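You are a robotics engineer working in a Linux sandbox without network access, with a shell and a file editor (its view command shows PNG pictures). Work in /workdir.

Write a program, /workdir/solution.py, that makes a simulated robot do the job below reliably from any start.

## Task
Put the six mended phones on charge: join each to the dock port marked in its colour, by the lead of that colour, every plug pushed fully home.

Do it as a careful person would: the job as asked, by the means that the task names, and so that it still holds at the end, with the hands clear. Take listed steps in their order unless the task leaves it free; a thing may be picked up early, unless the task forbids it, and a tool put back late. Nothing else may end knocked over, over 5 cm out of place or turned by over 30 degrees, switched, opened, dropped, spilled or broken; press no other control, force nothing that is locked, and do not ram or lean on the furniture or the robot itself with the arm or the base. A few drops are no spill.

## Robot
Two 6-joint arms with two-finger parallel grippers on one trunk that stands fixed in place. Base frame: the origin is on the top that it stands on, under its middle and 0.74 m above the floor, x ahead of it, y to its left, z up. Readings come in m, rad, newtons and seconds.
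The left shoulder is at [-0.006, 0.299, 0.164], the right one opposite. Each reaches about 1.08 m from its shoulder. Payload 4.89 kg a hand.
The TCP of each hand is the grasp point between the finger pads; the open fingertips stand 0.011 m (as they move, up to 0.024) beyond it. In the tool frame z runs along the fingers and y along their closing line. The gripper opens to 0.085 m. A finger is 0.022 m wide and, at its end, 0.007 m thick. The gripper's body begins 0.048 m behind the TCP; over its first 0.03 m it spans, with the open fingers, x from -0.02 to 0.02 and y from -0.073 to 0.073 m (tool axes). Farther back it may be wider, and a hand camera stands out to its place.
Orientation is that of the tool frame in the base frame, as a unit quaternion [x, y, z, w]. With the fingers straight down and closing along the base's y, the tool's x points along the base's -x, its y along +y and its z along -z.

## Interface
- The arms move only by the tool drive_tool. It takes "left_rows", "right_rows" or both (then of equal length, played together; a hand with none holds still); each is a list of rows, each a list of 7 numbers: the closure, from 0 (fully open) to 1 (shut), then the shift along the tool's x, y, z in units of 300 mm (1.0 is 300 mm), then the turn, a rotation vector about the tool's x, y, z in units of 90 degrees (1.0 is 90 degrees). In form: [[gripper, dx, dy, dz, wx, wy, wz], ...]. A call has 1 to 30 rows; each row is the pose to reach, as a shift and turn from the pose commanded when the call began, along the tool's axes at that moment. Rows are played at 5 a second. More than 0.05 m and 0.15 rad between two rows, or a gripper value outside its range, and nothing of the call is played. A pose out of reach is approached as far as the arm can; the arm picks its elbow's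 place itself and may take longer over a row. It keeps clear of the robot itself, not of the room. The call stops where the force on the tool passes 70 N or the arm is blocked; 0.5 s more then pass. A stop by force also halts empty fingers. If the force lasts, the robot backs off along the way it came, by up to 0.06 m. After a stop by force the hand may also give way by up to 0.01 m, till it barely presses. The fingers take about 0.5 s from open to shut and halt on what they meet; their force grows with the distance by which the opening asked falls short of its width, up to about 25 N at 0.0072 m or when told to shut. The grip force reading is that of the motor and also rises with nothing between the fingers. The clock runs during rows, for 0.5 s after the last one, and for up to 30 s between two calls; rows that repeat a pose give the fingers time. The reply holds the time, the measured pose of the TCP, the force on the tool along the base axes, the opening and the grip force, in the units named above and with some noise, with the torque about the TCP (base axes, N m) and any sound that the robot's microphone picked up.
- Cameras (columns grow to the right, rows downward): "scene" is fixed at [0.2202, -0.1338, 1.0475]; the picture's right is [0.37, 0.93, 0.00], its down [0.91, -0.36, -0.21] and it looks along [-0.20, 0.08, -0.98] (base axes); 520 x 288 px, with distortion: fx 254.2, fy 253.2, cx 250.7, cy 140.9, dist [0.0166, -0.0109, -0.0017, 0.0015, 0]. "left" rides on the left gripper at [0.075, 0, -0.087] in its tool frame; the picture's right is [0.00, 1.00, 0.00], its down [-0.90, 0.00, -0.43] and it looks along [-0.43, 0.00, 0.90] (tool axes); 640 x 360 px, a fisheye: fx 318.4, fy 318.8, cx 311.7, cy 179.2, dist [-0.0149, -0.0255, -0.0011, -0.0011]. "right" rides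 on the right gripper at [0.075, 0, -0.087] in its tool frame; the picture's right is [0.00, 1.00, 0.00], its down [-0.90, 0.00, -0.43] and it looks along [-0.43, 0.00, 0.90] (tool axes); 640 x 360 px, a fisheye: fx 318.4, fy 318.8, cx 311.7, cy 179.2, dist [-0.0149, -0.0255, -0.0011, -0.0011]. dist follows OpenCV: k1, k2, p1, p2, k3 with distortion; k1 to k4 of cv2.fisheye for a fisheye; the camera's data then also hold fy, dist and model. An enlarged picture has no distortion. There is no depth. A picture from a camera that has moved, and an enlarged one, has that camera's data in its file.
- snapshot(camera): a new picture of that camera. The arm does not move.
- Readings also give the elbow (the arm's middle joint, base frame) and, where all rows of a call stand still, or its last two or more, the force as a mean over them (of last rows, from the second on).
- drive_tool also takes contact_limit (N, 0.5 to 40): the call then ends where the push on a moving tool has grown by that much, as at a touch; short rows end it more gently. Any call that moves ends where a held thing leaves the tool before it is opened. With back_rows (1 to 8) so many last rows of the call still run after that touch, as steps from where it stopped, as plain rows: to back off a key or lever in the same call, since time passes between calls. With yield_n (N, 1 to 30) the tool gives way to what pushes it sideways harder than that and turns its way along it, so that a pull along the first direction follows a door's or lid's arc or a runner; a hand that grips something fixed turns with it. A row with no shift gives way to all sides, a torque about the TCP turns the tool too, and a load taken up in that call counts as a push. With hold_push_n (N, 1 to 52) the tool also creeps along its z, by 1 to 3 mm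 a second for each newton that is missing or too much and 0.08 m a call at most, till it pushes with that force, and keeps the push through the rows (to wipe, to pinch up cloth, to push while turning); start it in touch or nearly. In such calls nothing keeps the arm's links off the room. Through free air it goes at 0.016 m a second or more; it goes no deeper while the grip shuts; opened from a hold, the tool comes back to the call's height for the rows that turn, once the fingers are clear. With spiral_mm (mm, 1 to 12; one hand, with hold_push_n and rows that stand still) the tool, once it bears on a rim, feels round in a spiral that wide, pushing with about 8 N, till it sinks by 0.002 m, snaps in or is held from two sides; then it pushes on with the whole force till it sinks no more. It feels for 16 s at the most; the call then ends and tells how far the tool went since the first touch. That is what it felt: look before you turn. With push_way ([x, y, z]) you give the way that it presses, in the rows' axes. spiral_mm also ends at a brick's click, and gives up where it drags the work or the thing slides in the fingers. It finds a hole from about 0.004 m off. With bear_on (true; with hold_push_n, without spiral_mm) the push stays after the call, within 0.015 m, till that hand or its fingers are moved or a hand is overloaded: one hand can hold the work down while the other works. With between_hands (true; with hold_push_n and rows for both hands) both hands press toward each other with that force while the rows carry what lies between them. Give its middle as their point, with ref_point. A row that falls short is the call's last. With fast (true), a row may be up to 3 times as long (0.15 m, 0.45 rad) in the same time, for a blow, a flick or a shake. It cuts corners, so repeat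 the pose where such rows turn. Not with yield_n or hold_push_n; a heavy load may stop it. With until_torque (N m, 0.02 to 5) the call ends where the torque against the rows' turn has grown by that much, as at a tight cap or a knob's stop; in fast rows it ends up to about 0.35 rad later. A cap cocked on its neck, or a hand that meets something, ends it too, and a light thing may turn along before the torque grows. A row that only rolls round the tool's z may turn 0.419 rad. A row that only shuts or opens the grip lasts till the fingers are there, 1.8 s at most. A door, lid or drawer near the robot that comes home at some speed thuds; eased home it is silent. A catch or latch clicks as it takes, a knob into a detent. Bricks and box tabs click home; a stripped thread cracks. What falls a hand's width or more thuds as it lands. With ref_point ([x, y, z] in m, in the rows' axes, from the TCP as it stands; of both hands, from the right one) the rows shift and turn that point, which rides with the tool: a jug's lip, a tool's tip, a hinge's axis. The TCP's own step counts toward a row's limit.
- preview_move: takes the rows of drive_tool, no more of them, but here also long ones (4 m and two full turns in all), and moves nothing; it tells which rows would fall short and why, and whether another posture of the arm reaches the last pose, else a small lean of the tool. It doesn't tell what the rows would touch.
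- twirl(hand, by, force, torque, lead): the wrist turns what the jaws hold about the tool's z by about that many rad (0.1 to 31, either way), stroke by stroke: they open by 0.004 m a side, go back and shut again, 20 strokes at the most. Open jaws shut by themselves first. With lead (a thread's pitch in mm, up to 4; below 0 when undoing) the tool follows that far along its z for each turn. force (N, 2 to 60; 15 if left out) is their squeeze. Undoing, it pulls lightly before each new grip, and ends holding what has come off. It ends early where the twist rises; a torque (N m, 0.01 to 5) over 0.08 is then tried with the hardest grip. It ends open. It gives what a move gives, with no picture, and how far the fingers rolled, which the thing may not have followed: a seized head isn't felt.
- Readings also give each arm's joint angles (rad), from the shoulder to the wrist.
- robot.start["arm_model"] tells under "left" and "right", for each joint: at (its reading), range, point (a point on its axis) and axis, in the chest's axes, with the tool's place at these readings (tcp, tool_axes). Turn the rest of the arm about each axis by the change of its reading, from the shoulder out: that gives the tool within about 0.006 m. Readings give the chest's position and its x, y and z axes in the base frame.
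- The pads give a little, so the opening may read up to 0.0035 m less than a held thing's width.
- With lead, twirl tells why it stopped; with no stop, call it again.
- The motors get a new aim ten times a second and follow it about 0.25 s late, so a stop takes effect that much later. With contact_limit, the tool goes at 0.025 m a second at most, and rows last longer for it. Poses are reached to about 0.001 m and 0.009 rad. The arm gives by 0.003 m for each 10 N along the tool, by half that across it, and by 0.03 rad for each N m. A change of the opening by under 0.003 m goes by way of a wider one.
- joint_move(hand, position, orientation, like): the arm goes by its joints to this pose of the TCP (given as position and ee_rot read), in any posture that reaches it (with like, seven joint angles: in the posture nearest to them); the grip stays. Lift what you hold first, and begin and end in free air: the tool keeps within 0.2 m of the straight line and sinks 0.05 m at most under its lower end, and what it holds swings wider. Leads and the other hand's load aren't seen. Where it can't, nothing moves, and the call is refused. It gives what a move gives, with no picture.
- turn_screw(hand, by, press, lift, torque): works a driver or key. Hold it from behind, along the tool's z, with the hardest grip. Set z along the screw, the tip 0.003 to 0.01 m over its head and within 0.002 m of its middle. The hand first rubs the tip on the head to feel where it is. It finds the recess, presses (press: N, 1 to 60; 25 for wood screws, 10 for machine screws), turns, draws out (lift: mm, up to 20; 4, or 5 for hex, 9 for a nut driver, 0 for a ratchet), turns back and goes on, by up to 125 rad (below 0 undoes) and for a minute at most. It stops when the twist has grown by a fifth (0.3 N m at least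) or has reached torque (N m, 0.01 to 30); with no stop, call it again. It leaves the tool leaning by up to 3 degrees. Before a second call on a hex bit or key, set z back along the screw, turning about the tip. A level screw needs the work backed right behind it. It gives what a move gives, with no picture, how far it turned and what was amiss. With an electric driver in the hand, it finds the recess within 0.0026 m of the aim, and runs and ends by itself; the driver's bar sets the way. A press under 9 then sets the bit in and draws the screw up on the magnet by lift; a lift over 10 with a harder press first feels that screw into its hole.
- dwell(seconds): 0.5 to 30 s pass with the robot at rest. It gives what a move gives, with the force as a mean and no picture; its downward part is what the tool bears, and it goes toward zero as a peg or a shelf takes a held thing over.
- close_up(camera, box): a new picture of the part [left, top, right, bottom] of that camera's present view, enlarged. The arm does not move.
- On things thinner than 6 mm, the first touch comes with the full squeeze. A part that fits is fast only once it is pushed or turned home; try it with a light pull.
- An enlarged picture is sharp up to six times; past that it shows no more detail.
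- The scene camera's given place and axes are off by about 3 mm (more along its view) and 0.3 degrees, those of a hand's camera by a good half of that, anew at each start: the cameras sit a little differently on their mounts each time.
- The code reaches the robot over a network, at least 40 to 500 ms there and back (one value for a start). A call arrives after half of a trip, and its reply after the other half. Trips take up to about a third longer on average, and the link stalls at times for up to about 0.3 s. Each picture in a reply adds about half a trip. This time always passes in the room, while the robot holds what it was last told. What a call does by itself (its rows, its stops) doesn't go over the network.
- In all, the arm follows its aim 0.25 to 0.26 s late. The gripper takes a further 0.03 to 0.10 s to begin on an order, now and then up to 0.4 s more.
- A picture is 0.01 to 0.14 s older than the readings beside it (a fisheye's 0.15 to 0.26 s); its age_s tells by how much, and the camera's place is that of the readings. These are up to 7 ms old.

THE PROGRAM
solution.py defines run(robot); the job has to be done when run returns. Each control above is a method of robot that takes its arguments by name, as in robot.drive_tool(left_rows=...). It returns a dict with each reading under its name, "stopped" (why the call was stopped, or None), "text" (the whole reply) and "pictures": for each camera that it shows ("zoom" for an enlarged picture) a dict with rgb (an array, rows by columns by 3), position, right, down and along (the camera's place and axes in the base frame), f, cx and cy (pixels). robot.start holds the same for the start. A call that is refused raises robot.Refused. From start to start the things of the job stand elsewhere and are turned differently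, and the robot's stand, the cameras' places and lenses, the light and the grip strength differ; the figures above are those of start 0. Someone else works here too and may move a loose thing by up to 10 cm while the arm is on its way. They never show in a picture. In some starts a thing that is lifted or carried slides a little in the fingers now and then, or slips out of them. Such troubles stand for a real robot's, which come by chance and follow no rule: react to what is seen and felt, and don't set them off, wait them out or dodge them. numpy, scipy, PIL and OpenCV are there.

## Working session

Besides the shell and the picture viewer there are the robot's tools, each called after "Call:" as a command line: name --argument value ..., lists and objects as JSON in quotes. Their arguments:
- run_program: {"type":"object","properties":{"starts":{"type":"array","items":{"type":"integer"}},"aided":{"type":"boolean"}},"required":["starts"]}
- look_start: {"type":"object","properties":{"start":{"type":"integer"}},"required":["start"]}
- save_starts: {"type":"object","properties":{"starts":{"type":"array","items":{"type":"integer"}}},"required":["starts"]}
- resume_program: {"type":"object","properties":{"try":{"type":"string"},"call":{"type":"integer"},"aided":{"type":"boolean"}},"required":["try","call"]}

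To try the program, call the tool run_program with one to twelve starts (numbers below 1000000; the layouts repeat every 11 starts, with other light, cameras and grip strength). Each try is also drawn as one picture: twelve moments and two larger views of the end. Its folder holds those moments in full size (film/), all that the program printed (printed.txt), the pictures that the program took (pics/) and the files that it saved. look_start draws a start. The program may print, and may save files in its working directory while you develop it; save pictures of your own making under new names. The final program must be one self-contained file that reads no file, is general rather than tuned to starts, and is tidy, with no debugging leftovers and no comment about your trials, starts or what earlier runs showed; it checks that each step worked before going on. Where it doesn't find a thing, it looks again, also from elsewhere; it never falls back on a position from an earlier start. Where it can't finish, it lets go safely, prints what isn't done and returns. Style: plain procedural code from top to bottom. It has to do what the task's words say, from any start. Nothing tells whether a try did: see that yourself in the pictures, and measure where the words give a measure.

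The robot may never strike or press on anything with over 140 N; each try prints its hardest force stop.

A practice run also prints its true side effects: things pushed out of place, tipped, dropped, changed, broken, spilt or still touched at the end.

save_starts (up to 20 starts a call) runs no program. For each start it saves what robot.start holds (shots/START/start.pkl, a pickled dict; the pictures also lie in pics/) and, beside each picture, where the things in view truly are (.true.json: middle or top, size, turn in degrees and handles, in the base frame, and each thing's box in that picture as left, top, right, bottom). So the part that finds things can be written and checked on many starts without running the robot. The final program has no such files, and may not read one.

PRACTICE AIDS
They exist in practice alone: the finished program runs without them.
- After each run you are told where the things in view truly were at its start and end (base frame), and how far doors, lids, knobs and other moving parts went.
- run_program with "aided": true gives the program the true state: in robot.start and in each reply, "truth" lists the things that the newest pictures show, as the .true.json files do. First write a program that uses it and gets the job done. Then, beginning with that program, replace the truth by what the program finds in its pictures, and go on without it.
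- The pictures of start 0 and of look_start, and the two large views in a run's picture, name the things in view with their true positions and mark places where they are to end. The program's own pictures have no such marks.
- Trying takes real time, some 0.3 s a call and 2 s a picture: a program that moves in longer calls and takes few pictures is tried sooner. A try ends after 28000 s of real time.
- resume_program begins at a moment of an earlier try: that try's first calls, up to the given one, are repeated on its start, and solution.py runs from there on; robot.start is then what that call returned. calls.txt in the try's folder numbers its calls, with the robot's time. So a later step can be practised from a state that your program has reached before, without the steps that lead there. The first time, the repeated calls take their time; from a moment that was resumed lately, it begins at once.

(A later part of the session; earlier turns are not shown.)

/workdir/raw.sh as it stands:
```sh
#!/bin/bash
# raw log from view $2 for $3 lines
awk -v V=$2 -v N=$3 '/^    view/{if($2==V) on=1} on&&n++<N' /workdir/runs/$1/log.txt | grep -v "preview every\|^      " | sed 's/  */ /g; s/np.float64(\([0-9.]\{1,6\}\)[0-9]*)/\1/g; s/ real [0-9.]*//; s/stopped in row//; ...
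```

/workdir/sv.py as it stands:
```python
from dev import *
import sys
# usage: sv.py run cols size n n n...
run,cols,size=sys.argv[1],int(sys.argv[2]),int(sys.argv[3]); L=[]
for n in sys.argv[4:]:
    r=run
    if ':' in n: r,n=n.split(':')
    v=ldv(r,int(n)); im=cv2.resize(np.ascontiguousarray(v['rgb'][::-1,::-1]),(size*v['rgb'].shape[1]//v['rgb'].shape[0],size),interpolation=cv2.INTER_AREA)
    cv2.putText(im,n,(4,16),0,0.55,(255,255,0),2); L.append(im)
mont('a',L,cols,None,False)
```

Call:
run_program --starts '[55,56,57,62,63,64]'

```text
start 55: the program ran to its end; ended at 2464 s after 1392 calls; force stops 1, the hardest at 70 N; side effects: none; picture: runs/028_start55/film.png
truly, at the start (base frame, m): red charging lead middle [0.084, 0.049, 0.002]; red small plug middle [0.171, 0.055, 0.004], turned -101.0 degrees; red large plug middle [0.162, 0.01, 0.005], turned -101.0 degrees; yellow charging lead middle [0.062, 0.281, 0.002]; yellow small plug middle [0.15, 0.274, 0.004], turned -109.0 degrees; yellow large plug middle [0.134, 0.231, 0.005], turned -109.0 degrees; green charging lead middle [0.1, -0.173, 0.002]; green small plug middle [0.166, -0.121, 0.004], turned -61.0 degrees; green large plug middle [0.189, -0.161, 0.005], turned -61.0 degrees; blue charging lead middle [0.067, 0.172, 0.002]; blue small plug middle [0.154, 0.18, 0.004], turned -99.0 degrees; blue large plug middle [0.146, 0.135, 0.005], turned -99.0 degrees; white charging lead middle [0.029, -0.268, 0.002]; white small plug middle [0.095, -0.211, 0.004], turned -65.0 degrees; white large plug middle [0.115, -0.253, 0.005], turned -65.0 degrees; purple charging lead middle [0.057, -0.07, 0.002]
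truly, at the end (base frame, m): red charging lead middle [0.107, 0.148, 0.01]; red small plug middle [0.154, 0.241, 0.004], turned -55.0 degrees; red large plug middle [0.208, 0.104, 0.03], turned -90.0 degrees; yellow charging lead middle [0.127, 0.203, 0.008]; yellow small plug middle [0.157, 0.133, 0.004], turned -167.0 degrees; yellow large plug middle [0.208, 0.192, 0.03], turned -90.0 degrees; green charging lead middle [0.115, 0.039, 0.009]; green small plug middle [0.189, 0.07, 0.004], turned -83.0 degrees; green large plug middle [0.209, 0.016, 0.03], turned -90.0 degrees; blue charging lead middle [0.088, -0.049, 0.009]; blue small plug middle [0.17, -0.084, 0.007], turned -120.0 degrees; blue large plug middle [0.157, -0.065, 0.011], turned -80.0 degrees; white charging lead middle [0.135, -0.038, 0.009]; white small plug middle [0.165, -0.104, 0.004], turned -163.0 degrees; white large plug middle [0.208, -0.072, 0.03], turned -90.0 degrees; purple charging lead middle [0.116, -0.235, 0.009]
Not pushed home: red small plug, yellow small plug, green small plug, blue large plug, blue small plug, purple small plug, white small plug

start 56: the program ran to its end; ended at 1174 s after 791 calls; force stops 0; side effects: none; picture: runs/028_start56/film.png
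truly, at the start (base frame, m): red charging lead middle [0.017, 0.072, 0.002]; red small plug middle [0.102, 0.053, 0.004], turned -118.0 degrees; red large plug middle [0.081, 0.012, 0.005], turned -118.0 degrees; yellow charging lead middle [0.019, 0.234, 0.002]; yellow small plug middle [0.093, 0.281, 0.004], turned -73.0 degrees; yellow large plug middle [0.107, 0.237, 0.005], turned -73.0 degrees; green charging lead middle [0.109, -0.141, 0.002]; green small plug middle [0.194, -0.122, 0.004], turned -92.0 degrees; green large plug middle [0.193, -0.168, 0.005], turned -92.0 degrees; blue charging lead middle [0.113, 0.184, 0.002]; blue small plug middle [0.17, 0.251, 0.004], turned -55.0 degrees; blue large plug middle [0.196, 0.214, 0.005], turned -55.0 degrees; white charging lead middle [0.008, -0.215, 0.002]; white small plug middle [0.093, -0.195, 0.004], turned -92.0 degrees; white large plug middle [0.092, -0.241, 0.005], turned -92.0 degrees; purple charging lead middle [0.116, -0.002, 0.002]
truly, at the end (base frame, m): red charging lead middle [0.131, 0.173, 0.037]; red small plug middle [0.208, 0.237, 0.071], turned -90.0 degrees; red large plug middle [0.208, 0.104, 0.029], turned -90.0 degrees; yellow charging lead middle [0.136, 0.171, 0.028]; yellow small plug middle [0.208, 0.148, 0.069], turned -90.0 degrees; yellow large plug middle [0.208, 0.192, 0.03], turned -90.0 degrees; green charging lead middle [0.128, 0.044, 0.031]; green small plug middle [0.208, 0.06, 0.07], turned -90.0 degrees; green large plug middle [0.209, 0.016, 0.03], turned -90.0 degrees; blue charging lead middle [0.131, -0.091, 0.038]; blue small plug middle [0.208, -0.027, 0.07], turned -90.0 degrees; blue large plug middle [0.208, -0.16, 0.031], turned -90.0 degrees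; white charging lead middle [0.136, -0.093, 0.028]; white small plug middle [0.208, -0.116, 0.069], turned -90.0 degrees; white large plug middle [0.208, -0.072, 0.03], turned -90.0 degrees; purple charging lead middle [0.141, -0.258, 0.031]
All six phones are on charge.

start 57: the program ran to its end; ended at 1994 s after 1373 calls; force stops 0; side effects: none; picture: runs/028_start57/film.png
truly, at the start (base frame, m): red charging lead middle [0.013, 0.066, 0.003]; red small plug middle [0.098, 0.089, 0.004], turned -91.0 degrees; red large plug middle [0.099, 0.042, 0.005], turned -91.0 degrees; yellow charging lead middle [-0.005, 0.19, 0.002]; yellow small plug middle [0.049, 0.259, 0.004], turned -53.0 degrees; yellow large plug middle [0.077, 0.222, 0.005], turned -53.0 degrees; green charging lead middle [0.088, -0.184, 0.002]; green small plug middle [0.158, -0.135, 0.004], turned -66.0 degrees; green large plug middle [0.177, -0.177, 0.005], turned -66.0 degrees; blue charging lead middle [0.104, 0.099, 0.002]; blue small plug middle [0.19, 0.083, 0.004], turned -115.0 degrees; blue large plug middle [0.171, 0.041, 0.005], turned -115.0 degrees; white charging lead middle [0.002, -0.27, 0.002]; white small plug middle [0.075, -0.223, 0.004], turned -72.0 degrees; white large plug middle [0.09, -0.267, 0.005], turned -72.0 degrees; purple charging lead middle [0.103, -0.065, 0.002]
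truly, at the end (base frame, m): red charging lead middle [0.133, 0.175, 0.028]; red small plug middle [0.208, 0.236, 0.07], turned -89.0 degrees; red large plug middle [0.207, 0.105, 0.029], turned -92.0 degrees; yellow charging lead middle [0.138, 0.173, 0.029]; yellow small plug middle [0.208, 0.148, 0.07], turned -90.0 degrees; yellow large plug middle [0.208, 0.192, 0.03], turned -90.0 degrees; green charging lead middle [0.129, 0.051, 0.032]; green small plug middle [0.208, 0.06, 0.07], turned -90.0 degrees; green large plug middle [0.209, 0.016, 0.03], turned -90.0 degrees; blue charging lead middle [0.141, -0.092, 0.045]; blue small plug middle [0.208, -0.029, 0.071], turned 91.0 degrees; blue large plug middle [0.208, -0.16, 0.029], turned 89.0 degrees; white charging lead middle [0.136, -0.098, 0.027]; white small plug middle [0.208, -0.117, 0.07], turned -90.0 degrees; white large plug middle [0.208, -0.072, 0.029], turned -90.0 degrees; purple charging lead middle [0.13, -0.215, 0.029]
All six phones are on charge.

start 62: the program ran to its end; ended at 2671 s after 1892 calls; force stops 1, the hardest at 70 N; side effects: none; picture: runs/028_start62/film.png
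truly, at the start (base frame, m): red charging lead middle [0.104, 0.017, 0.002]; red small plug middle [0.185, 0.052, 0.004], turned -82.0 degrees; red large plug middle [0.192, 0.007, 0.005], turned -82.0 degrees; yellow charging lead middle [0.071, 0.283, 0.002]; yellow small plug middle [0.159, 0.285, 0.004], turned -103.0 degrees; yellow large plug middle [0.148, 0.241, 0.005], turned -103.0 degrees; green charging lead middle [-0.023, -0.086, 0.002]; green small plug middle [0.059, -0.054, 0.004], turned -84.0 degrees; green large plug middle [0.064, -0.1, 0.005], turned -84.0 degrees; blue charging lead middle [0.08, 0.178, 0.002]; blue small plug middle [0.166, 0.166, 0.004], turned -113.0 degrees; blue large plug middle [0.148, 0.123, 0.005], turned -113.0 degrees; white charging lead middle [0.054, -0.249, 0.002]; white small plug middle [0.137, -0.276, 0.004], turned -123.0 degrees; white large plug middle [0.112, -0.314, 0.005], turned -123.0 degrees; purple charging lead middle [0.117, -0.129, 0.002]
truly, at the end (base frame, m): red charging lead middle [0.13, 0.172, 0.039]; red small plug middle [0.208, 0.236, 0.07], turned -90.0 degrees; red large plug middle [0.208, 0.104, 0.03], turned -90.0 degrees; yellow charging lead middle [0.135, 0.165, 0.03]; yellow small plug middle [0.208, 0.148, 0.069], turned -90.0 degrees; yellow large plug middle [0.208, 0.192, 0.03], turned -90.0 degrees; green charging lead middle [0.128, 0.043, 0.031]; green small plug middle [0.208, 0.06, 0.07], turned -90.0 degrees; green large plug middle [0.208, 0.016, 0.03], turned -90.0 degrees; blue charging lead middle [0.143, -0.113, 0.072]; blue small plug middle [0.173, -0.05, 0.009], turned -46.0 degrees; blue large plug middle [0.206, -0.159, 0.031], turned -92.0 degrees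; white charging lead middle [0.126, -0.095, 0.039]; white small plug middle [0.208, -0.116, 0.069], turned 90.0 degrees; white large plug middle [0.208, -0.072, 0.029], turned 90.0 degrees; purple charging lead middle [0.134, -0.22, 0.032]
Not pushed home: blue small plug

start 63: the program ran to its end; ended at 1987 s after 1301 calls; force stops 0; side effects: none; picture: runs/028_start63/film.png
truly, at the start (base frame, m): red charging lead middle [0.07, 0.057, 0.002]; red small plug middle [0.158, 0.06, 0.004], turned -103.0 degrees; red large plug middle [0.148, 0.015, 0.005], turned -103.0 degrees; yellow charging lead middle [0.013, 0.267, 0.002]; yellow small plug middle [0.096, 0.297, 0.004], turned -85.0 degrees; yellow large plug middle [0.1, 0.251, 0.005], turned -85.0 degrees; green charging lead middle [-0.011, -0.073, 0.003]; green small plug middle [0.076, -0.056, 0.004], turned -92.0 degrees; green large plug middle [0.07, -0.1, 0.005], turned -92.0 degrees; blue charging lead middle [0.026, 0.164, 0.002]; blue small plug middle [0.112, 0.18, 0.004], turned -95.0 degrees; blue large plug middle [0.108, 0.134, 0.005], turned -95.0 degrees; white charging lead middle [0.121, -0.241, 0.002]; white small plug middle [0.2, -0.278, 0.004], turned -130.0 degrees; white large plug middle [0.171, -0.313, 0.005], turned -130.0 degrees; purple charging lead middle [0.072, -0.06, 0.002]
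truly, at the end (base frame, m): red charging lead middle [0.13, 0.172, 0.038]; red small plug middle [0.208, 0.236, 0.07], turned -90.0 degrees; red large plug middle [0.208, 0.104, 0.03], turned -90.0 degrees; yellow charging lead middle [0.135, 0.169, 0.029]; yellow small plug middle [0.208, 0.148, 0.069], turned -90.0 degrees; yellow large plug middle [0.208, 0.192, 0.03], turned -90.0 degrees; green charging lead middle [0.128, 0.043, 0.031]; green small plug middle [0.208, 0.06, 0.07], turned -90.0 degrees; green large plug middle [0.208, 0.016, 0.03], turned -90.0 degrees; blue charging lead middle [0.134, -0.091, 0.027]; blue small plug middle [0.208, -0.028, 0.069], turned -90.0 degrees; blue large plug middle [0.208, -0.16, 0.03], turned -91.0 degrees; white charging lead middle [0.14, -0.097, 0.028]; white small plug middle [0.208, -0.116, 0.07], turned -90.0 degrees; white large plug middle [0.208, -0.072, 0.03], turned -90.0 degrees; purple charging lead middle [0.132, -0.212, 0.029]
All six phones are on charge.

start 64: the program ran to its end; ended at 1085 s after 688 calls; force stops 0; side effects: none; picture: runs/028_start64/film.png
truly, at the start (base frame, m): red charging lead middle [0.024, 0.067, 0.002]; red small plug middle [0.112, 0.073, 0.004], turned -101.0 degrees; red large plug middle [0.103, 0.028, 0.005], turned -101.0 degrees; yellow charging lead middle [0.016, 0.239, 0.003]; yellow small plug middle [0.103, 0.267, 0.004], turned -86.0 degrees; yellow large plug middle [0.098, 0.211, 0.005], turned -92.0 degrees; green charging lead middle [0.084, -0.161, 0.002]; green small plug middle [0.17, -0.145, 0.004], turned -95.0 degrees; green large plug middle [0.166, -0.191, 0.005], turned -96.0 degrees; blue charging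 lead middle [0.105, 0.208, 0.002]; blue small plug middle [0.192, 0.201, 0.004], turned -110.0 degrees; blue large plug middle [0.177, 0.157, 0.005], turned -109.0 degrees; white charging lead middle [0.022, -0.216, 0.002]; white small plug middle [0.107, -0.235, 0.004], turned -118.0 degrees; white large plug middle [0.086, -0.276, 0.005], turned -118.0 degrees; purple charging lead middle [0.116, -0.088, 0.002]
truly, at the end (base frame, m): red charging lead middle [0.132, 0.17, 0.033]; red small plug middle [0.208, 0.236, 0.07], turned -90.0 degrees; red large plug middle [0.208, 0.104, 0.03], turned -90.0 degrees; yellow charging lead middle [0.137, 0.169, 0.031]; yellow small plug middle [0.208, 0.147, 0.07], turned -90.0 degrees; yellow large plug middle [0.208, 0.192, 0.03], turned -90.0 degrees; green charging lead middle [0.129, 0.044, 0.03]; green small plug middle [0.208, 0.06, 0.07], turned -90.0 degrees; green large plug middle [0.208, 0.016, 0.03], turned -90.0 degrees; blue charging lead middle [0.132, -0.093, 0.033]; blue small plug middle [0.208, -0.028, 0.07], turned -90.0 degrees; blue large plug middle [0.208, -0.16, 0.031], turned -90.0 degrees; white charging lead middle [0.138, -0.093, 0.029]; white small plug middle [0.208, -0.116, 0.069], turned -90.0 degrees; white large plug middle [0.209, -0.072, 0.03], turned -90.0 degrees; purple charging lead middle [0.129, -0.219, 0.029]
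All six phones are on charge.
```

```bash
cd /workdir && python fl.py 028 | cut -c1-330
```

```text
028_start55 Lwl> Rbl> Ryl Rrl Rgl! Lgl Lpl Lwl! Lwl! Lws! Lwl! Lws Lwl! Rwl! Rwl! Rws! Lws Lwl! Rwl! Rwl! Rws Rwl! Lwl! Lwl! Lws! Rws! Rwl! Rws! Lws! Lwl! Rwl Rbl! Rbl! Rbs! Rbl! Rbs Rbs! Lbs! Lbs! Rbs! Rbs! Lbs! Lbs! t 2456.4 | Not pushed home: red small plug, yellow small plug, green small plug, blue large plug, blue small plu
  v0  note: heap [0.011]
  F v37 | right green large port | v40 (189,-162,30° s0.86 c0.0) | short -0.2 | stopped in row 1 (right hand): the force on the tool passed its limit at 70 N (the reading
  F v57 | left white large port | v60 (347,383,6° s0.97 c0.627) | short 6.5
  F v63 | left white large port | v66 (347,383,7° s0.97 c0.640) | short 6.7
  F v69 | left white small port
  F v79 | left white large port white | v82 (346,383,7° s0.96 c0.645) | short 5.7
  D v90 | left white small port white | note: cable [302. 377.   4.] 9 | short 0.4
  F v94 | left white large port | v97 (149,-54,2° s0.96 c0.920) | short 6.6
  F v100 | right white large port | v103 (151,-55,3° s0.97 c0.877) | short 6.9
  F v106 | right white large port | v109 (150,-55,4° s0.97 c0.780) | short 6.9
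  F v117 | right white small port white | note: cable [110. -44.   4.] -42 | short 3.7
  D v126 | left white small port white | note: cable [112. -41.   4.] -41 | short 0.3
  F v130 | left white large port | v133 (152,-35,50° s0.87 c0.835) | short 6.7
  F v136 | right white large port | v139 (152,-35,50° s0.9 c0.812) | short 6.8
  F v142 | right white large port | v145 (152,-35,51° s0.9 c0.790) | short 6.9
  D v153 | right white small port white | note: cable [126. -66.   4.] 45 | short 3.7
  F v157 | right white large port | v160 (149,-56,8° s0.97 c0.582) | short 6.8
  F v163 | left white large port | v166 (148,-56,9° s0.96 c0.557) | short 6.9
  F v169 | left white large port | v172 (148,-56,10° s0.96 c0.495) | short 6.7
  F v180 | left white small port white | note: cable [110. -64.   4.] 12 | short 3.6
  F v189 | right white small port white | note: cable [104. -47.   4.] -41 | short 0.4
  F v198 | right white large port white | v201 (148,-30,63° s0.9 c0.575) | short 7.0
  F v209 | right white small port white | note: cable [131. -62.   4.] 58 | short 3.4
  F v218 | left white small port white | note: cable [103. -49.   4.] -44 | short 1.9
  F v227 | left white large port white | v230 (148,-26,66° s0.91 c0.117) | short 6.9
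  F v245 | right blue large port | v248 (345,-414,7° s0.86 c0.642) | short 6.8
  F v251 | right blue large port | v254 (345,-414,6° s0.85 c0.632) | short 6.8
  F v257 | right blue small port | v258 (350,-394,-15° s0.86 c0.795) | short 8.9
  F v266 | right blue large port blue | v269 (345,-414,6° s0.87 c0.472) | short 6.7
  D v277 | right blue small port blue | note: cable [ 305. -418.    4.] 6 | short 0.4
  F v281 | right blue small port | no reach 0
  F v284 | left blue small port | no reach 0
  F v287 | left blue small port | no reach 0
  F v295 | right blue small port blue | no reach 0
  F v303 | right blue small port blue | no reach 0
  F v311 | left blue small port blue | no reach 0
  F v319 | left blue small port blue | no reach 0
028_start56 Lwl> Lpl Rbl> Ryl Rrl Rgl Lwl! Rbl! Rwl Rwl Rbl! Rbs! Rbs Rbl! Lbl Lps Lws Lgs Lys Lbs Rrs t 1162.3 | All six phones are on charge.
  v0  note: heap [0.011]
  D v37 | right red large port | v40 (80,13,-28° s0.63 c0.510) | short 0.0 | v41 tilt None | touch [-0.5 0.3 -0.5] | p 11 - [3.4 -0.6 -0.2] | p 18 - [4.7 -0.4 0.1] | p 25 snap [7.6 -0.5 0.4] | note: regrip | p 20 snap [7.5 -0.6 -1.6]
  F v51 | left white large port | v54 (348,383,6° s0.95 c0.360) | short 0.6 | v55 tilt None | touch [3.9 0.7 -0.3] | p 11 - [4.3 1.1 -0.7] | touch [4.2 0. 3.4] | p 11 - [4.4 -0.4 3.7] | touch [4.3 -0.3 -2.8] | p 11 - [4.4 0.8 -3.4]
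  F v58 | right blue large port | v61 (347,-407,6° s0.69 c1.045) | short 6.5
  D v64 | right white large port | v67 (147,-74,0° s0.98 c0.135) | short 3.2 | v68 tilt None | touch [-0.6 -0.1 -0.4] | p 11 - [3.3 -0.9 -0. ] | p 18 snap [8. -0.9 -0.2]
  v72  note: lay anew white small ([178.0, -108.0, 4.0], -62, 0.0)
  D v72 | right white large port | short 0.7 | v72 ['heard: pop'] | v73 tilt None | touch [2.3 -0.2 0. ] | p 11 - [4.7 -0.5 0.1] | p 18 snap [9.3 -0.7 0. ]
  F v76 | right blue large port | v79 (345,-407,8° s0.68 c1.020) | short 6.8
  F v82 | right blue small port
  D v92 | right blue small port blue | note: cable [ 304. -415.    4.] 8 | short 0.2
  F v96 | right blue large port | v99 (154,-62,15° s0.57 c0.285) | short 3.4 | v100 tilt None | touch [9.1 0.9 0.4] | p 11 - [11.7 -0.3 -0.5] | p 18 - [11.8 -0.3 -0.5] | p 25 - [11.8 -0.3 -0.5] | note: regrip
028_start57 Lpl> Rbl> Rrl> Ryl Rrl! Lgl Lrl Lwl Lpl! Rbl! Rbl! Rbs! Rbs Rbl! Lbl! Lps Lpl! Lpl! Lps! Lps Lpl! Lpl! Lps! Lps! Lpl Lpl Lbl! Lbs Lbl! Rbl! Rbs Rbl Rws Rys Rgs! Lgs! Lps Lgs! Rgs Rrs Rbs t 1980.5 | All six phones are on charge.
  v0  note: heap [0.008]
  F v34 | right red large port | v37 (349,-507,8° s0.63 c0.770) | short 0.6 | v38 tilt None | touch [1.3 -0.2 -0.6] | p 11 - [1.4 0. -0.3] | touch [1.5 0. 3. ] | p 11 - [1.6 0. 3. ] | touch [1.4 0.1 -3.6] | p 11 - [1.9 0. -3.5]
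  D v48 | left red large port | v51 (151,105,-10° s0.86 c0.0) | short -0.2 | v52 tilt None | touch [0.6 0.5 -0.3] | p 11 - [1.2 0.2 -0.3] | touch [-0. 0.1 3.1] | p 11 - [4.4 -0.5 2.7] | p 18 - [7.2 -0.6 2.2] | p 25 snap [9.4 -0.4 2.1] | note: regrip | p 20 snap [8.7 -0.2 3.6]
  F v62 | left purple large port | v65 (345,386,8° s0.69 c1.280) | short 6.9
  F v68 | right blue large port | v71 (349,-404,8° s0.67 c0.790) | short 6.8
  F v74 | right blue large port | v77 (349,-404,9° s0.68 c0.712) | short 6.5
  F v80 | right blue small port
  D v90 | right blue small port blue purple | note: cable [ 306. -411.    4.] 10 | short 0.2
  F v99 | right blue large port | v102 (150,-84,6° s0.63 c1.577) | short 9.2
  F v105 | left blue large port | v108 (155,-83,6° s0.7 c1.770) | short 8.3
  D v111 | left purple small port | note: cable [301. 380.   4.] 16 | short 0.2
  F v115 | left purple large port | v118 (153,-194,6° s0.66 c1.295) | short 7.0
  F v121 | left purple large port | v124 (153,-195,7° s0.74 c1.225) | short 6.7
  F v127 | left purple small port | v128 (148,-215,-41° s0.8 c1.210) | short 14.9
  D v136 | left purple small port purple | note: cable [ 112. -182.    4.] -46 | short 0.3
  F v140 | left purple large port | v143 (162,-177,45° s0.83 c0.877) | short 6.9
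  F v146 | left purple large port | v149 (161,-177,45° s0.85 c0.862) | short 6.8
  F v152 | left purple small port | v153 (161,-199,-2° s0.76 c1.287) | short 9.3
  F v161 | left purple small port purple | note: cable [ 123. -198.    4.] -3 | short 4.1
  v178  note: lay anew purple small ([180.0, -179.0, 4.0], 9, 0.0)
  D v178 | left purple large port | short 0.4 | v178 ['heard: pop'] | v179 tilt None | touch [2.5 -0.4 0.4] | p 11 - [4.6 0. 0.4] | p 18 snap [9.4 -0.2 0.6]
  F v182 | left blue large port | v185 (156,-83,7° s0.68 c2.052) | short 8.0
  D v193 | left blue small port blue | note: cable [116. -89.   4.] 3 | short 0.2
  F v197 | left blue large port | v200 (144,-78,6° s0.56 c1.665) | short 8.3
  F v203 | right blue large port | v206 (143,-81,1° s0.74 c1.670) | short 7.9
  D v220 | right white small port | v223 (151,-135,-86° s0.99 c0.0) | short -0.1 | v224 tilt None | touch [3.3 0.2 -0.3] | p 11 - [5.4 0.5 -0.3] | p 18 snap [9.8 0.7 -0. ] | note: regrip | p 20 snap [6.6 -0. 0.4]
  F v234 | right green small port | v237 (187,75,10° s0.87 c0.0) | short 0.4 | stopped in row 11 (right hand): the held thing left the tool; the commanded pose is now th
  F v240 | left green small port | v243 (195,80,10° s0.88 c0.0) | short 18.9
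  F v254 | left green small port | v257 (196,80,9° s0.88 c0.0) | no reach 0
028_start62 Lpl> Rbl> Ryl Rrl! Rgl Lrl Lwl! Lwl! Lws Lpl! Lpl Lws! Rws Rwl Rbl! Rbl! Rbs! Rbl! Rbs Rbl! Lbl! Lbl! Lbs! Rbs! Rbl! Rbs! Lbs! Lbl Lbl>! Rbl> Rwl! Lwl Rbs Rbl! Lbl! Lbl! Lbs! Rbs! Rbl! Rbs! Lbs! Lbl Lws Lps Lgs Lys Rrs Rbs! Lbs! Lbs! Rbs! t 2656.9 | Not pushed home: blue small plug
  v0  note: heap [0.011]
  F v30 | right red large port | v33 (191,8,9° s0.86 c0.195) | short 0.3 | v34 tilt None | touch [1.5 -0. -0.5] | p 11 - [3.5 -0.7 -1.6] | p 18 - [5.3 -0.8 -1. ] | p 25 - [8.6 -0.6 0.1] | touch [0.5 0.1 2.6] | p 11 - [1.7 -0. 2. ] | touch [1.4 -0.5 -2. ] | p 11 - [4.4 -0.6 -1.8] | p 18 - [6. -0.6 -1.4] | p 25 - [7.6 -0.6 -1.6]
  F v51 | left white large port | no reach 9
  F v56 | left white large port | no reach 9
  F v65 | left purple large port | v68 (346,386,4° s0.62 c0.195) | short 6.2
  D v71 | left purple large port | v74 (346,386,6° s0.62 c0.167) | short 0.5 | v75 tilt None | touch [4.5 0. 0.1] | p 11 - [4.9 0. -0.1] | touch [4.4 -0.1 3.1] | p 11 - [4.5 -0.2 3.2] | touch [4.3 0.1 -3.5] | p 11 - [8.4 0.4 -5.5] | p 18 - [12. 0.5 -5.8] | p 25 snap [12.3 0.5 -5.9] | note: regrip | p 20 snap [12.4 0.3 -2.9]
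  F v78 | left white small port | v79 (146,-72,-4° s0.88 c0.835) | short 0.2
  D v87 | right white small port white | note: cable [100. -69.   4.] -3 | short 0.5
  F v98 | right blue large port | v101 (345,-410,8° s0.84 c0.685) | short 6.9
  F v104 | right blue large port | v107 (345,-410,8° s0.84 c0.510) | short 6.8
  F v110 | right blue small port | v111 (349,-390,-14° s0.85 c0.740) | short 8.9
  F v119 | right blue large port blue | v122 (345,-410,7° s0.84 c0.417) | short 6.9
  D v130 | right blue small port blue | note: cable [ 305. -415.    4.] 7 | short 0.2
  F v134 | right blue large port | v137 (151,-61,18° s0.65 c0.712) | short 7.9
  F v140 | left blue large port | v143 (159,-63,21° s0.79 c1.167) | short 4.8
  F v146 | left blue large port | v149 (159,-63,22° s0.8 c1.087) | short 4.0
  F v157 | left blue small port blue | note: cable [119. -67.   4.] -39 | short 7.1
  F v166 | right blue small port blue | note: cable [116. -64.   4.] -40 | short 3.4
  F v175 | right blue large port blue | v178 (162,-62,30° s0.6 c0.785) | no reach 0
  F v186 | right blue small port blue | note: cable [121. -67.   4.] -35 | short 6.7
  F v195 | left blue small port blue | note: cable [118. -66.   4.] -36 | short 6.7
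  D v204 | left blue large port blue | v207 (158,-65,28° s0.63 c1.080) | short 2.5 | v207 ['heard: pop'] | v208 tilt None | touch [-3.6 0.2 -0.5] | p 11 - [-2.6 0.1 0.4] | touch [-1.5 0.4 3. ] | p 11 - [0.7 0.6 3.3] | p 18 - [3.5 0.3 3. ] | p 25 snap [5.2 0.3 2.9] | note: regrip | p 20 snap [6.7 0.5 3.2]
  v212  note: seat white large None
  v215  note: lay anew blue small ([156.0, -35.0, 4.0], 42, 0.0)
  v216  note: lay anew white large None
  F v216 | left blue large aside | short 4.5
  D v219 | right blue large aside | short 2.9 | v219 ['heard: pop']
  F v227 | right white large port blue | v230 (189,-163,-41° s0.98 c0.0) | short -0.3 | stopped in row 2 (right hand): the force on the tool passed its limit at 70 N (the reading
  D v250 | right blue small port blue | note: cable [ 303. -434.    4.] 11 | short 0.3
  F v254 | right blue large port | v257 (148,-71,7° s0.63 c0.967) | short 6.9
  F v260 | left blue large port | v263 (149,-76,6° s0.7 c1.020) | short 6.8
  F v266 | left blue large port | v269 (149,-78,7° s0.68 c0.857) | short 6.6
  F v277 | left blue small port blue | note: cable [107. -86.   4.] 7 | short 0.1
  F v286 | right blue small port blue | note: cable [ 90. -89.   4.] 4 | short 0.5
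  F v295 | right blue large port blue | v298 (144,-61,27° s0.73 c0.662) | short 5.2
  F v306 | right blue small port blue | note: cable [ 98. -86.   4.] 21 | short 0.3
  F v315 | left blue small port blue | note: cable [100. -86.   4.] 8 | short 0.5
  F v372 | right blue small port | no reach 0
  F v378 | left blue small port | no reach 0
  F v384 | left blue small port | no reach 0
  F v390 | right blue small port | no reach 0
028_start63 Lpl> Rbl> Ryl Rrl Rgl Lwl Lpl! Rbl! Rbl! Rbs! Rbs Rbl! Lbl! Lps! Lbl! Lbs Lpl! Rbl> Rwl Rbl Lps Lpl! Lpl! Lps! Lps Lpl! Lpl! Lps! Lps! Lpl! Lps Lpl Lgs Lps Lws Lys Lbs Rrs t 1976.4 | All six phones are on charge.
  v0  note: heap [0.008]
  F v51 | left purple large port | v54 (346,386,8° s0.71 c1.260) | short 6.7
  F v57 | right blue large port | v60 (349,-402,7° s0.68 c1.187) | short 6.7
  F v63 | right blue large port | v66 (349,-402,9° s0.66 c1.130) | short 6.6
  F v69 | right blue small port
  D v79 | right blue small port blue purple | note: cable [ 308. -410.    4.] 10 | short 0.2
  F v88 | right blue large port
  F v95 | left blue large port
  F v102 | left purple small port | note: cable [306. 383.   4.] 15 | short 4.2
  F v106 | left blue large port
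  D v118 | left blue small port blue | note: cable [102. -85.   4.] -7 | short 0.3
  v123  note: lay anew white small ([179.0, -117.0, 4.0], -67, 0.0)
  F v123 | left purple large port | v126 (346,386,11° s0.68 c1.250) | short 6.7
  D v143 | right white large port purple | short 0.9 | v143 ['heard: pop'] | v144 tilt None | touch [3.7 0.1 -0.7] | p 11 - [5.6 0.1 -0.1] | p 18 snap [10.7 0.3 0.2]
  D v165 | left purple small port purple | note: cable [305. 382.   4.] 15 | short 0.4
  F v169 | left purple large port | v172 (151,-196,7° s0.54 c1.367) | short 7.0
  F v175 | left purple large port | v178 (151,-196,7° s0.53 c1.365) | short 6.9
  F v181 | left purple small port | v182 (149,-216,-38° s0.77 c1.210) | short 14.8
  D v190 | left purple small port purple | note: cable [ 112. -185.    4.] -44 | short 0.9
  F v194 | left purple large port | v197 (156,-174,54° s0.84 c0.892) | short 6.8
  F v200 | left purple large port | v203 (156,-174,55° s0.84 c0.852) | short 7.1
  F v206 | left purple small port | v207 (162,-196,5° s0.86 c1.107) | short 9.2
  F v215 | left purple small port purple | note: cable [ 120. -197.    4.] 0 | short 3.8
  F v224 | left purple large port purple | v227 (154,-169,59° s0.83 c0.867) | short 7.0
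  D v235 | left purple small port purple | note: cable [ 119. -195.    4.] 0 | short 0.6
028_start64 Lpl> Rbl> Ryl Rrl Lgl Lwl Lpl! Rbl! Lbl Lpl! Lps! Lpl Lws Lgs Lys Lps Lbs Rrs t 1074.9 | All six phones are on charge.
  v0  note: heap [0.011]
  F v51 | left purple large port | v54 (343,379,10° s0.85 c0.455) | short 7.0
  F v57 | right blue large port | v60 (350,-408,7° s0.71 c0.452) | short 0.8 | v61 tilt None | touch [3.5 -0.1 -1.4] | p 11 - [3.9 -0.5 -1.5] | touch [3.6 0.2 3.7] | p 11 - [3.9 0.2 3.4] | touch [3.6 0.1 -3.8] | p 11 - [3.9 -0.1 -3.9]
  F v71 | left purple large port | v74 (343,380,9° s0.85 c0.450) | short 6.7
  F v77 | left purple small port | v78 (350,399,-14° s0.86 c0.840) | short 9.1
```

```bash
cd /workdir && ./raw.sh 028_start55 40 22 260; echo; ./raw.sh 028_start62 230 22 260; grep -h "70 N" runs/028_start55/log.txt runs/028_start62/log.txt | cut -c1-400
```

```text
 view 40
 look green large [ 189.4 -161.6 4.5] 29.6 0.0 0.86 (0.0, 0.0258, 0.0) []
 r [ 0.1845 -0.1644 0.118 ] [12. 0. 0.] err [-0.9 -0.3 0. ] F [0.2, -0.9, -0.5] w 0.0331 t 370.2 
 r [ 0.1845 -0.1644 0.0371] [12. 0. 0.] err [-0.8 0.3 0.3] F [0.3, -0.2, 0.1] w 0.0331 t 374.9 
 r [ 0.1845 -0.1644 0.0241] [12. 0. 0.] err [-0.2 -0. -0.2] F [-1.1, 0.1, 0.2] w 0.0331 t 378.0 
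 short -0.2
 r [ 0.1845 -0.1644 0.0241] [12. 0. 0.] err [-0.6 0.3 0.1] F [0.0, 1.0, 0.6] w 0.0213 t 379.2  1 (right hand): the force on the tool passed its limit at 70 N (the readings are from after the 
 r [ 0.1839 -0.1641 0.0242] [12. 0. -0.] err [0.1 0. 0. ] F [0.2, 0.8, -0.5] w 0.0311 t 380.6 
 r [ 0.184 -0.1641 0.128 ] [12. 0. -0.] err [-0.3 -0.8 -0.4] F [0.1, -0.9, 0.3] w 0.0311 t 383.5 
FAILED ('right', 'green', 'large', 'port')
 r [ 0.2029 -0.1909 0.3 ] [ 0. 15. 0.] err [-0.4 -1.3 -0.4] F [0.5, -0.2, 0.3] w 0.0852 t 386.4 
 view 41
 r [0.2 0. 0.3] [ 0. 15. 0.] err [0.2 0.9 0. ] F [0.1, 0.2, -1.5] w 0.0852 t 389.8 
 view 42
 r [0.2 0.1955 0.3 ] [ 0. 15. 0.] err [ 0.1 -0.4 1.3] F [0.2, 0.1, 0.5] w 0.0852 t 393.1 
 view 43

 view 230
 look white large [ 188.6 -163.3 4.5] -40.6 0.0 0.98 (0.0, 0.0258, 0.0) []
 r [ 0.1842 -0.1596 0.118 ] [-15. 0. 0.] err [-0.1 0.2 -0.2] F [0.6, -0.4, -1.1] w 0.0360 t 1533.5 
 r [ 0.1842 -0.1596 0.0371] [-15. 0. 0.] err [0.2 0.1 0.4] F [0.3, 0.5, -0.4] w 0.0360 t 1537.9 
 r [ 0.1842 -0.1596 0.0241] [-15. 0. 0.] err [-0.1 0.1 -0.3] F [-1.2, 0.1, -0.4] w 0.0360 t 1540.7 
 short -0.3
 r [ 0.1842 -0.1596 0.0241] [-15. 0. 0.] err [-0.6 -0.6 -0.2] F [0.1, -0.2, 1.0] w 0.0237 t 1541.5  2 (right hand): the force on the tool passed its limit at 70 N (the readings are from after the 
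 r [ 0.1836 -0.1602 0.0239] [-15. 0. 0.] err [0. 0. 0.] F [-0.2, -1.3, -0.5] w 0.0341 t 1542.7 
 r [ 0.1836 -0.1602 0.128 ] [-15. 0. 0.] err [1. 0.2 0. ] F [-0.2, -0.1, 0.0] w 0.0341 t 1545.3 
FAILED ('right', 'white', 'large', 'port')
 r [ 0.2029 -0.1909 0.3 ] [ 0. 15. 0.] err [-0.3 0.3 0.8] F [0.0, 0.2, -0.3] w 0.0853 t 1547.8 
 view 231
 r [0.2 0. 0.3] [ 0. 15. 0.] err [-0.3 1.2 0. ] F [-0.1, -0.7, -0.5] w 0.0853 t 1550.1 
 view 232
 r [0.2 0.1955 0.3 ] [ 0. 15. 0.] err [-0.6 0. -0.6] F [0.4, -0.4, -0.3] w 0.0853 t 1552.5 
 view 233
    r [ 0.1845 -0.1644  0.0241] [12.  0.  0.] err [-0.6  0.3  0.1] F [0.0, 1.0, 0.6] w 0.0213 t 379.2 real 1.8 stopped in row 1 (right hand): the force on the tool passed its limit at 70 N (the readings are from after the 
    r [ 0.1842 -0.1596  0.0241] [-15.   0.   0.] err [-0.6 -0.6 -0.2] F [0.1, -0.2, 1.0] w 0.0237 t 1541.5 real 2.0 stopped in row 2 (right hand): the force on the tool passed its limit at 70 N (the readings are from after the 
```

```bash
cd /workdir && grep -n "70 N" runs/028_start55/calls.txt runs/028_start62/calls.txt | cut -c1-700; grep -l "70 N" runs/0*/log.txt; python fl.py 027_start55 all | cut -c1-250 | head -8
```

```text
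runs/028_start55/log.txt
runs/028_start62/log.txt
027_start55 Lwl> Rbl> Ryl Rrl Rgl Lpl Lwl Rbl Rws Rys Rgs Lps Lbs Rrs t 1061.7 | All six phones are on charge.
  D v9 | left white large aside | v10 (114,-254,26° s0.91 c0.0) | short 0.1
  D v13 | right blue large aside | v20 (146,134,-9° s0.86 c0.0) | short 0.0
  D v23 | right yellow large port | v26 (134,230,-20° s0.84 c0.0) | short -0.3 | v27 tilt None | touch [2.6 0.6 -0.7] | p 11 - [5.5 0.7 -0.6] | p 18 snap [10. 0.6 -0.3]
  D v30 | right red large port | v33 (162,10,-11° s0.87 c0.0) | short 0.1 | v34 tilt None | touch [2. 0.2 -0.5] | p 11 - [4.2 0.1 0. ] | p 18 snap [8.9 0.4 0.5]
  D v37 | right green large port | v40 (189,-162,30° s0.87 c0.0) | short -0.0 | v41 tilt None | touch [-0.4 -0.1 -0.4] | p 11 - [2.9 0.2 -0.1] | p 18 snap [7.9 0.4 -0. ]
  D v44 | left purple large port | v47 (144,-79,10° s0.85 c0.0) | short -0.3 | v48 tilt None | touch [0.1 -0.4 0.1] | p 11 - [0.6 -0.4 -0.1] | touch [2.6 0.1 3.3] | p 11 - [4.5 0.1 3.4] | p 18 snap [9.5 0.3 3.5]
  D v51 | left white large port | v54 (341,372,5° s0.97 c0.0) | short 0.3 | v55 tilt None | touch [2.8 0.1 -0.6] | p 11 - [5.3 0.4 -0.4] | p 18 snap [9.7 0.3 -0.1]
```

```bash
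cd /workdir && ./raw.sh 027_start55 40 10 260; ls runs/028_start55 | grep -v pkl; grep -n -i "limit\|stop" runs/028_start55/calls.txt | head -5; awk '/379\./' runs/028_start55/calls.txt | cut -c1-600; python sv.py 028_start55 2 500 40 028_start62:230
```

```text
 view 40
 look green large [ 189.1 -161.7 4.5] 29.5 0.0 0.87 (0.0, 0.0258, 0.0) []
 r [ 0.1842 -0.1645 0.118 ] [12. 0. 0.] err [-0.6 0.1 0.4] F [0.0, -0.4, -0.9] w 0.0333 t 376.0 
 r [ 0.1842 -0.1645 0.0371] [12. 0. 0.] err [-0.8 0.4 0.3] F [-0.4, -0.8, 0.7] w 0.0333 t 380.6 
 r [ 0.1842 -0.1645 0.0241] [12. 0. 0.] err [ 0.2 0. -0. ] F [-0.1, 0.2, 0.3] w 0.0333 t 383.7 
 short -0.0
 r [ 0.1842 -0.1645 0.0241] [12. 0. 0.] err [0.1 0. 0.1] F [0.2, -0.2, 0.1] w 0.0157 t 385.2 
calls.txt
film
film.png
log.txt
pics
printed.txt
solution.py
197 379.2 s drive_tool
```

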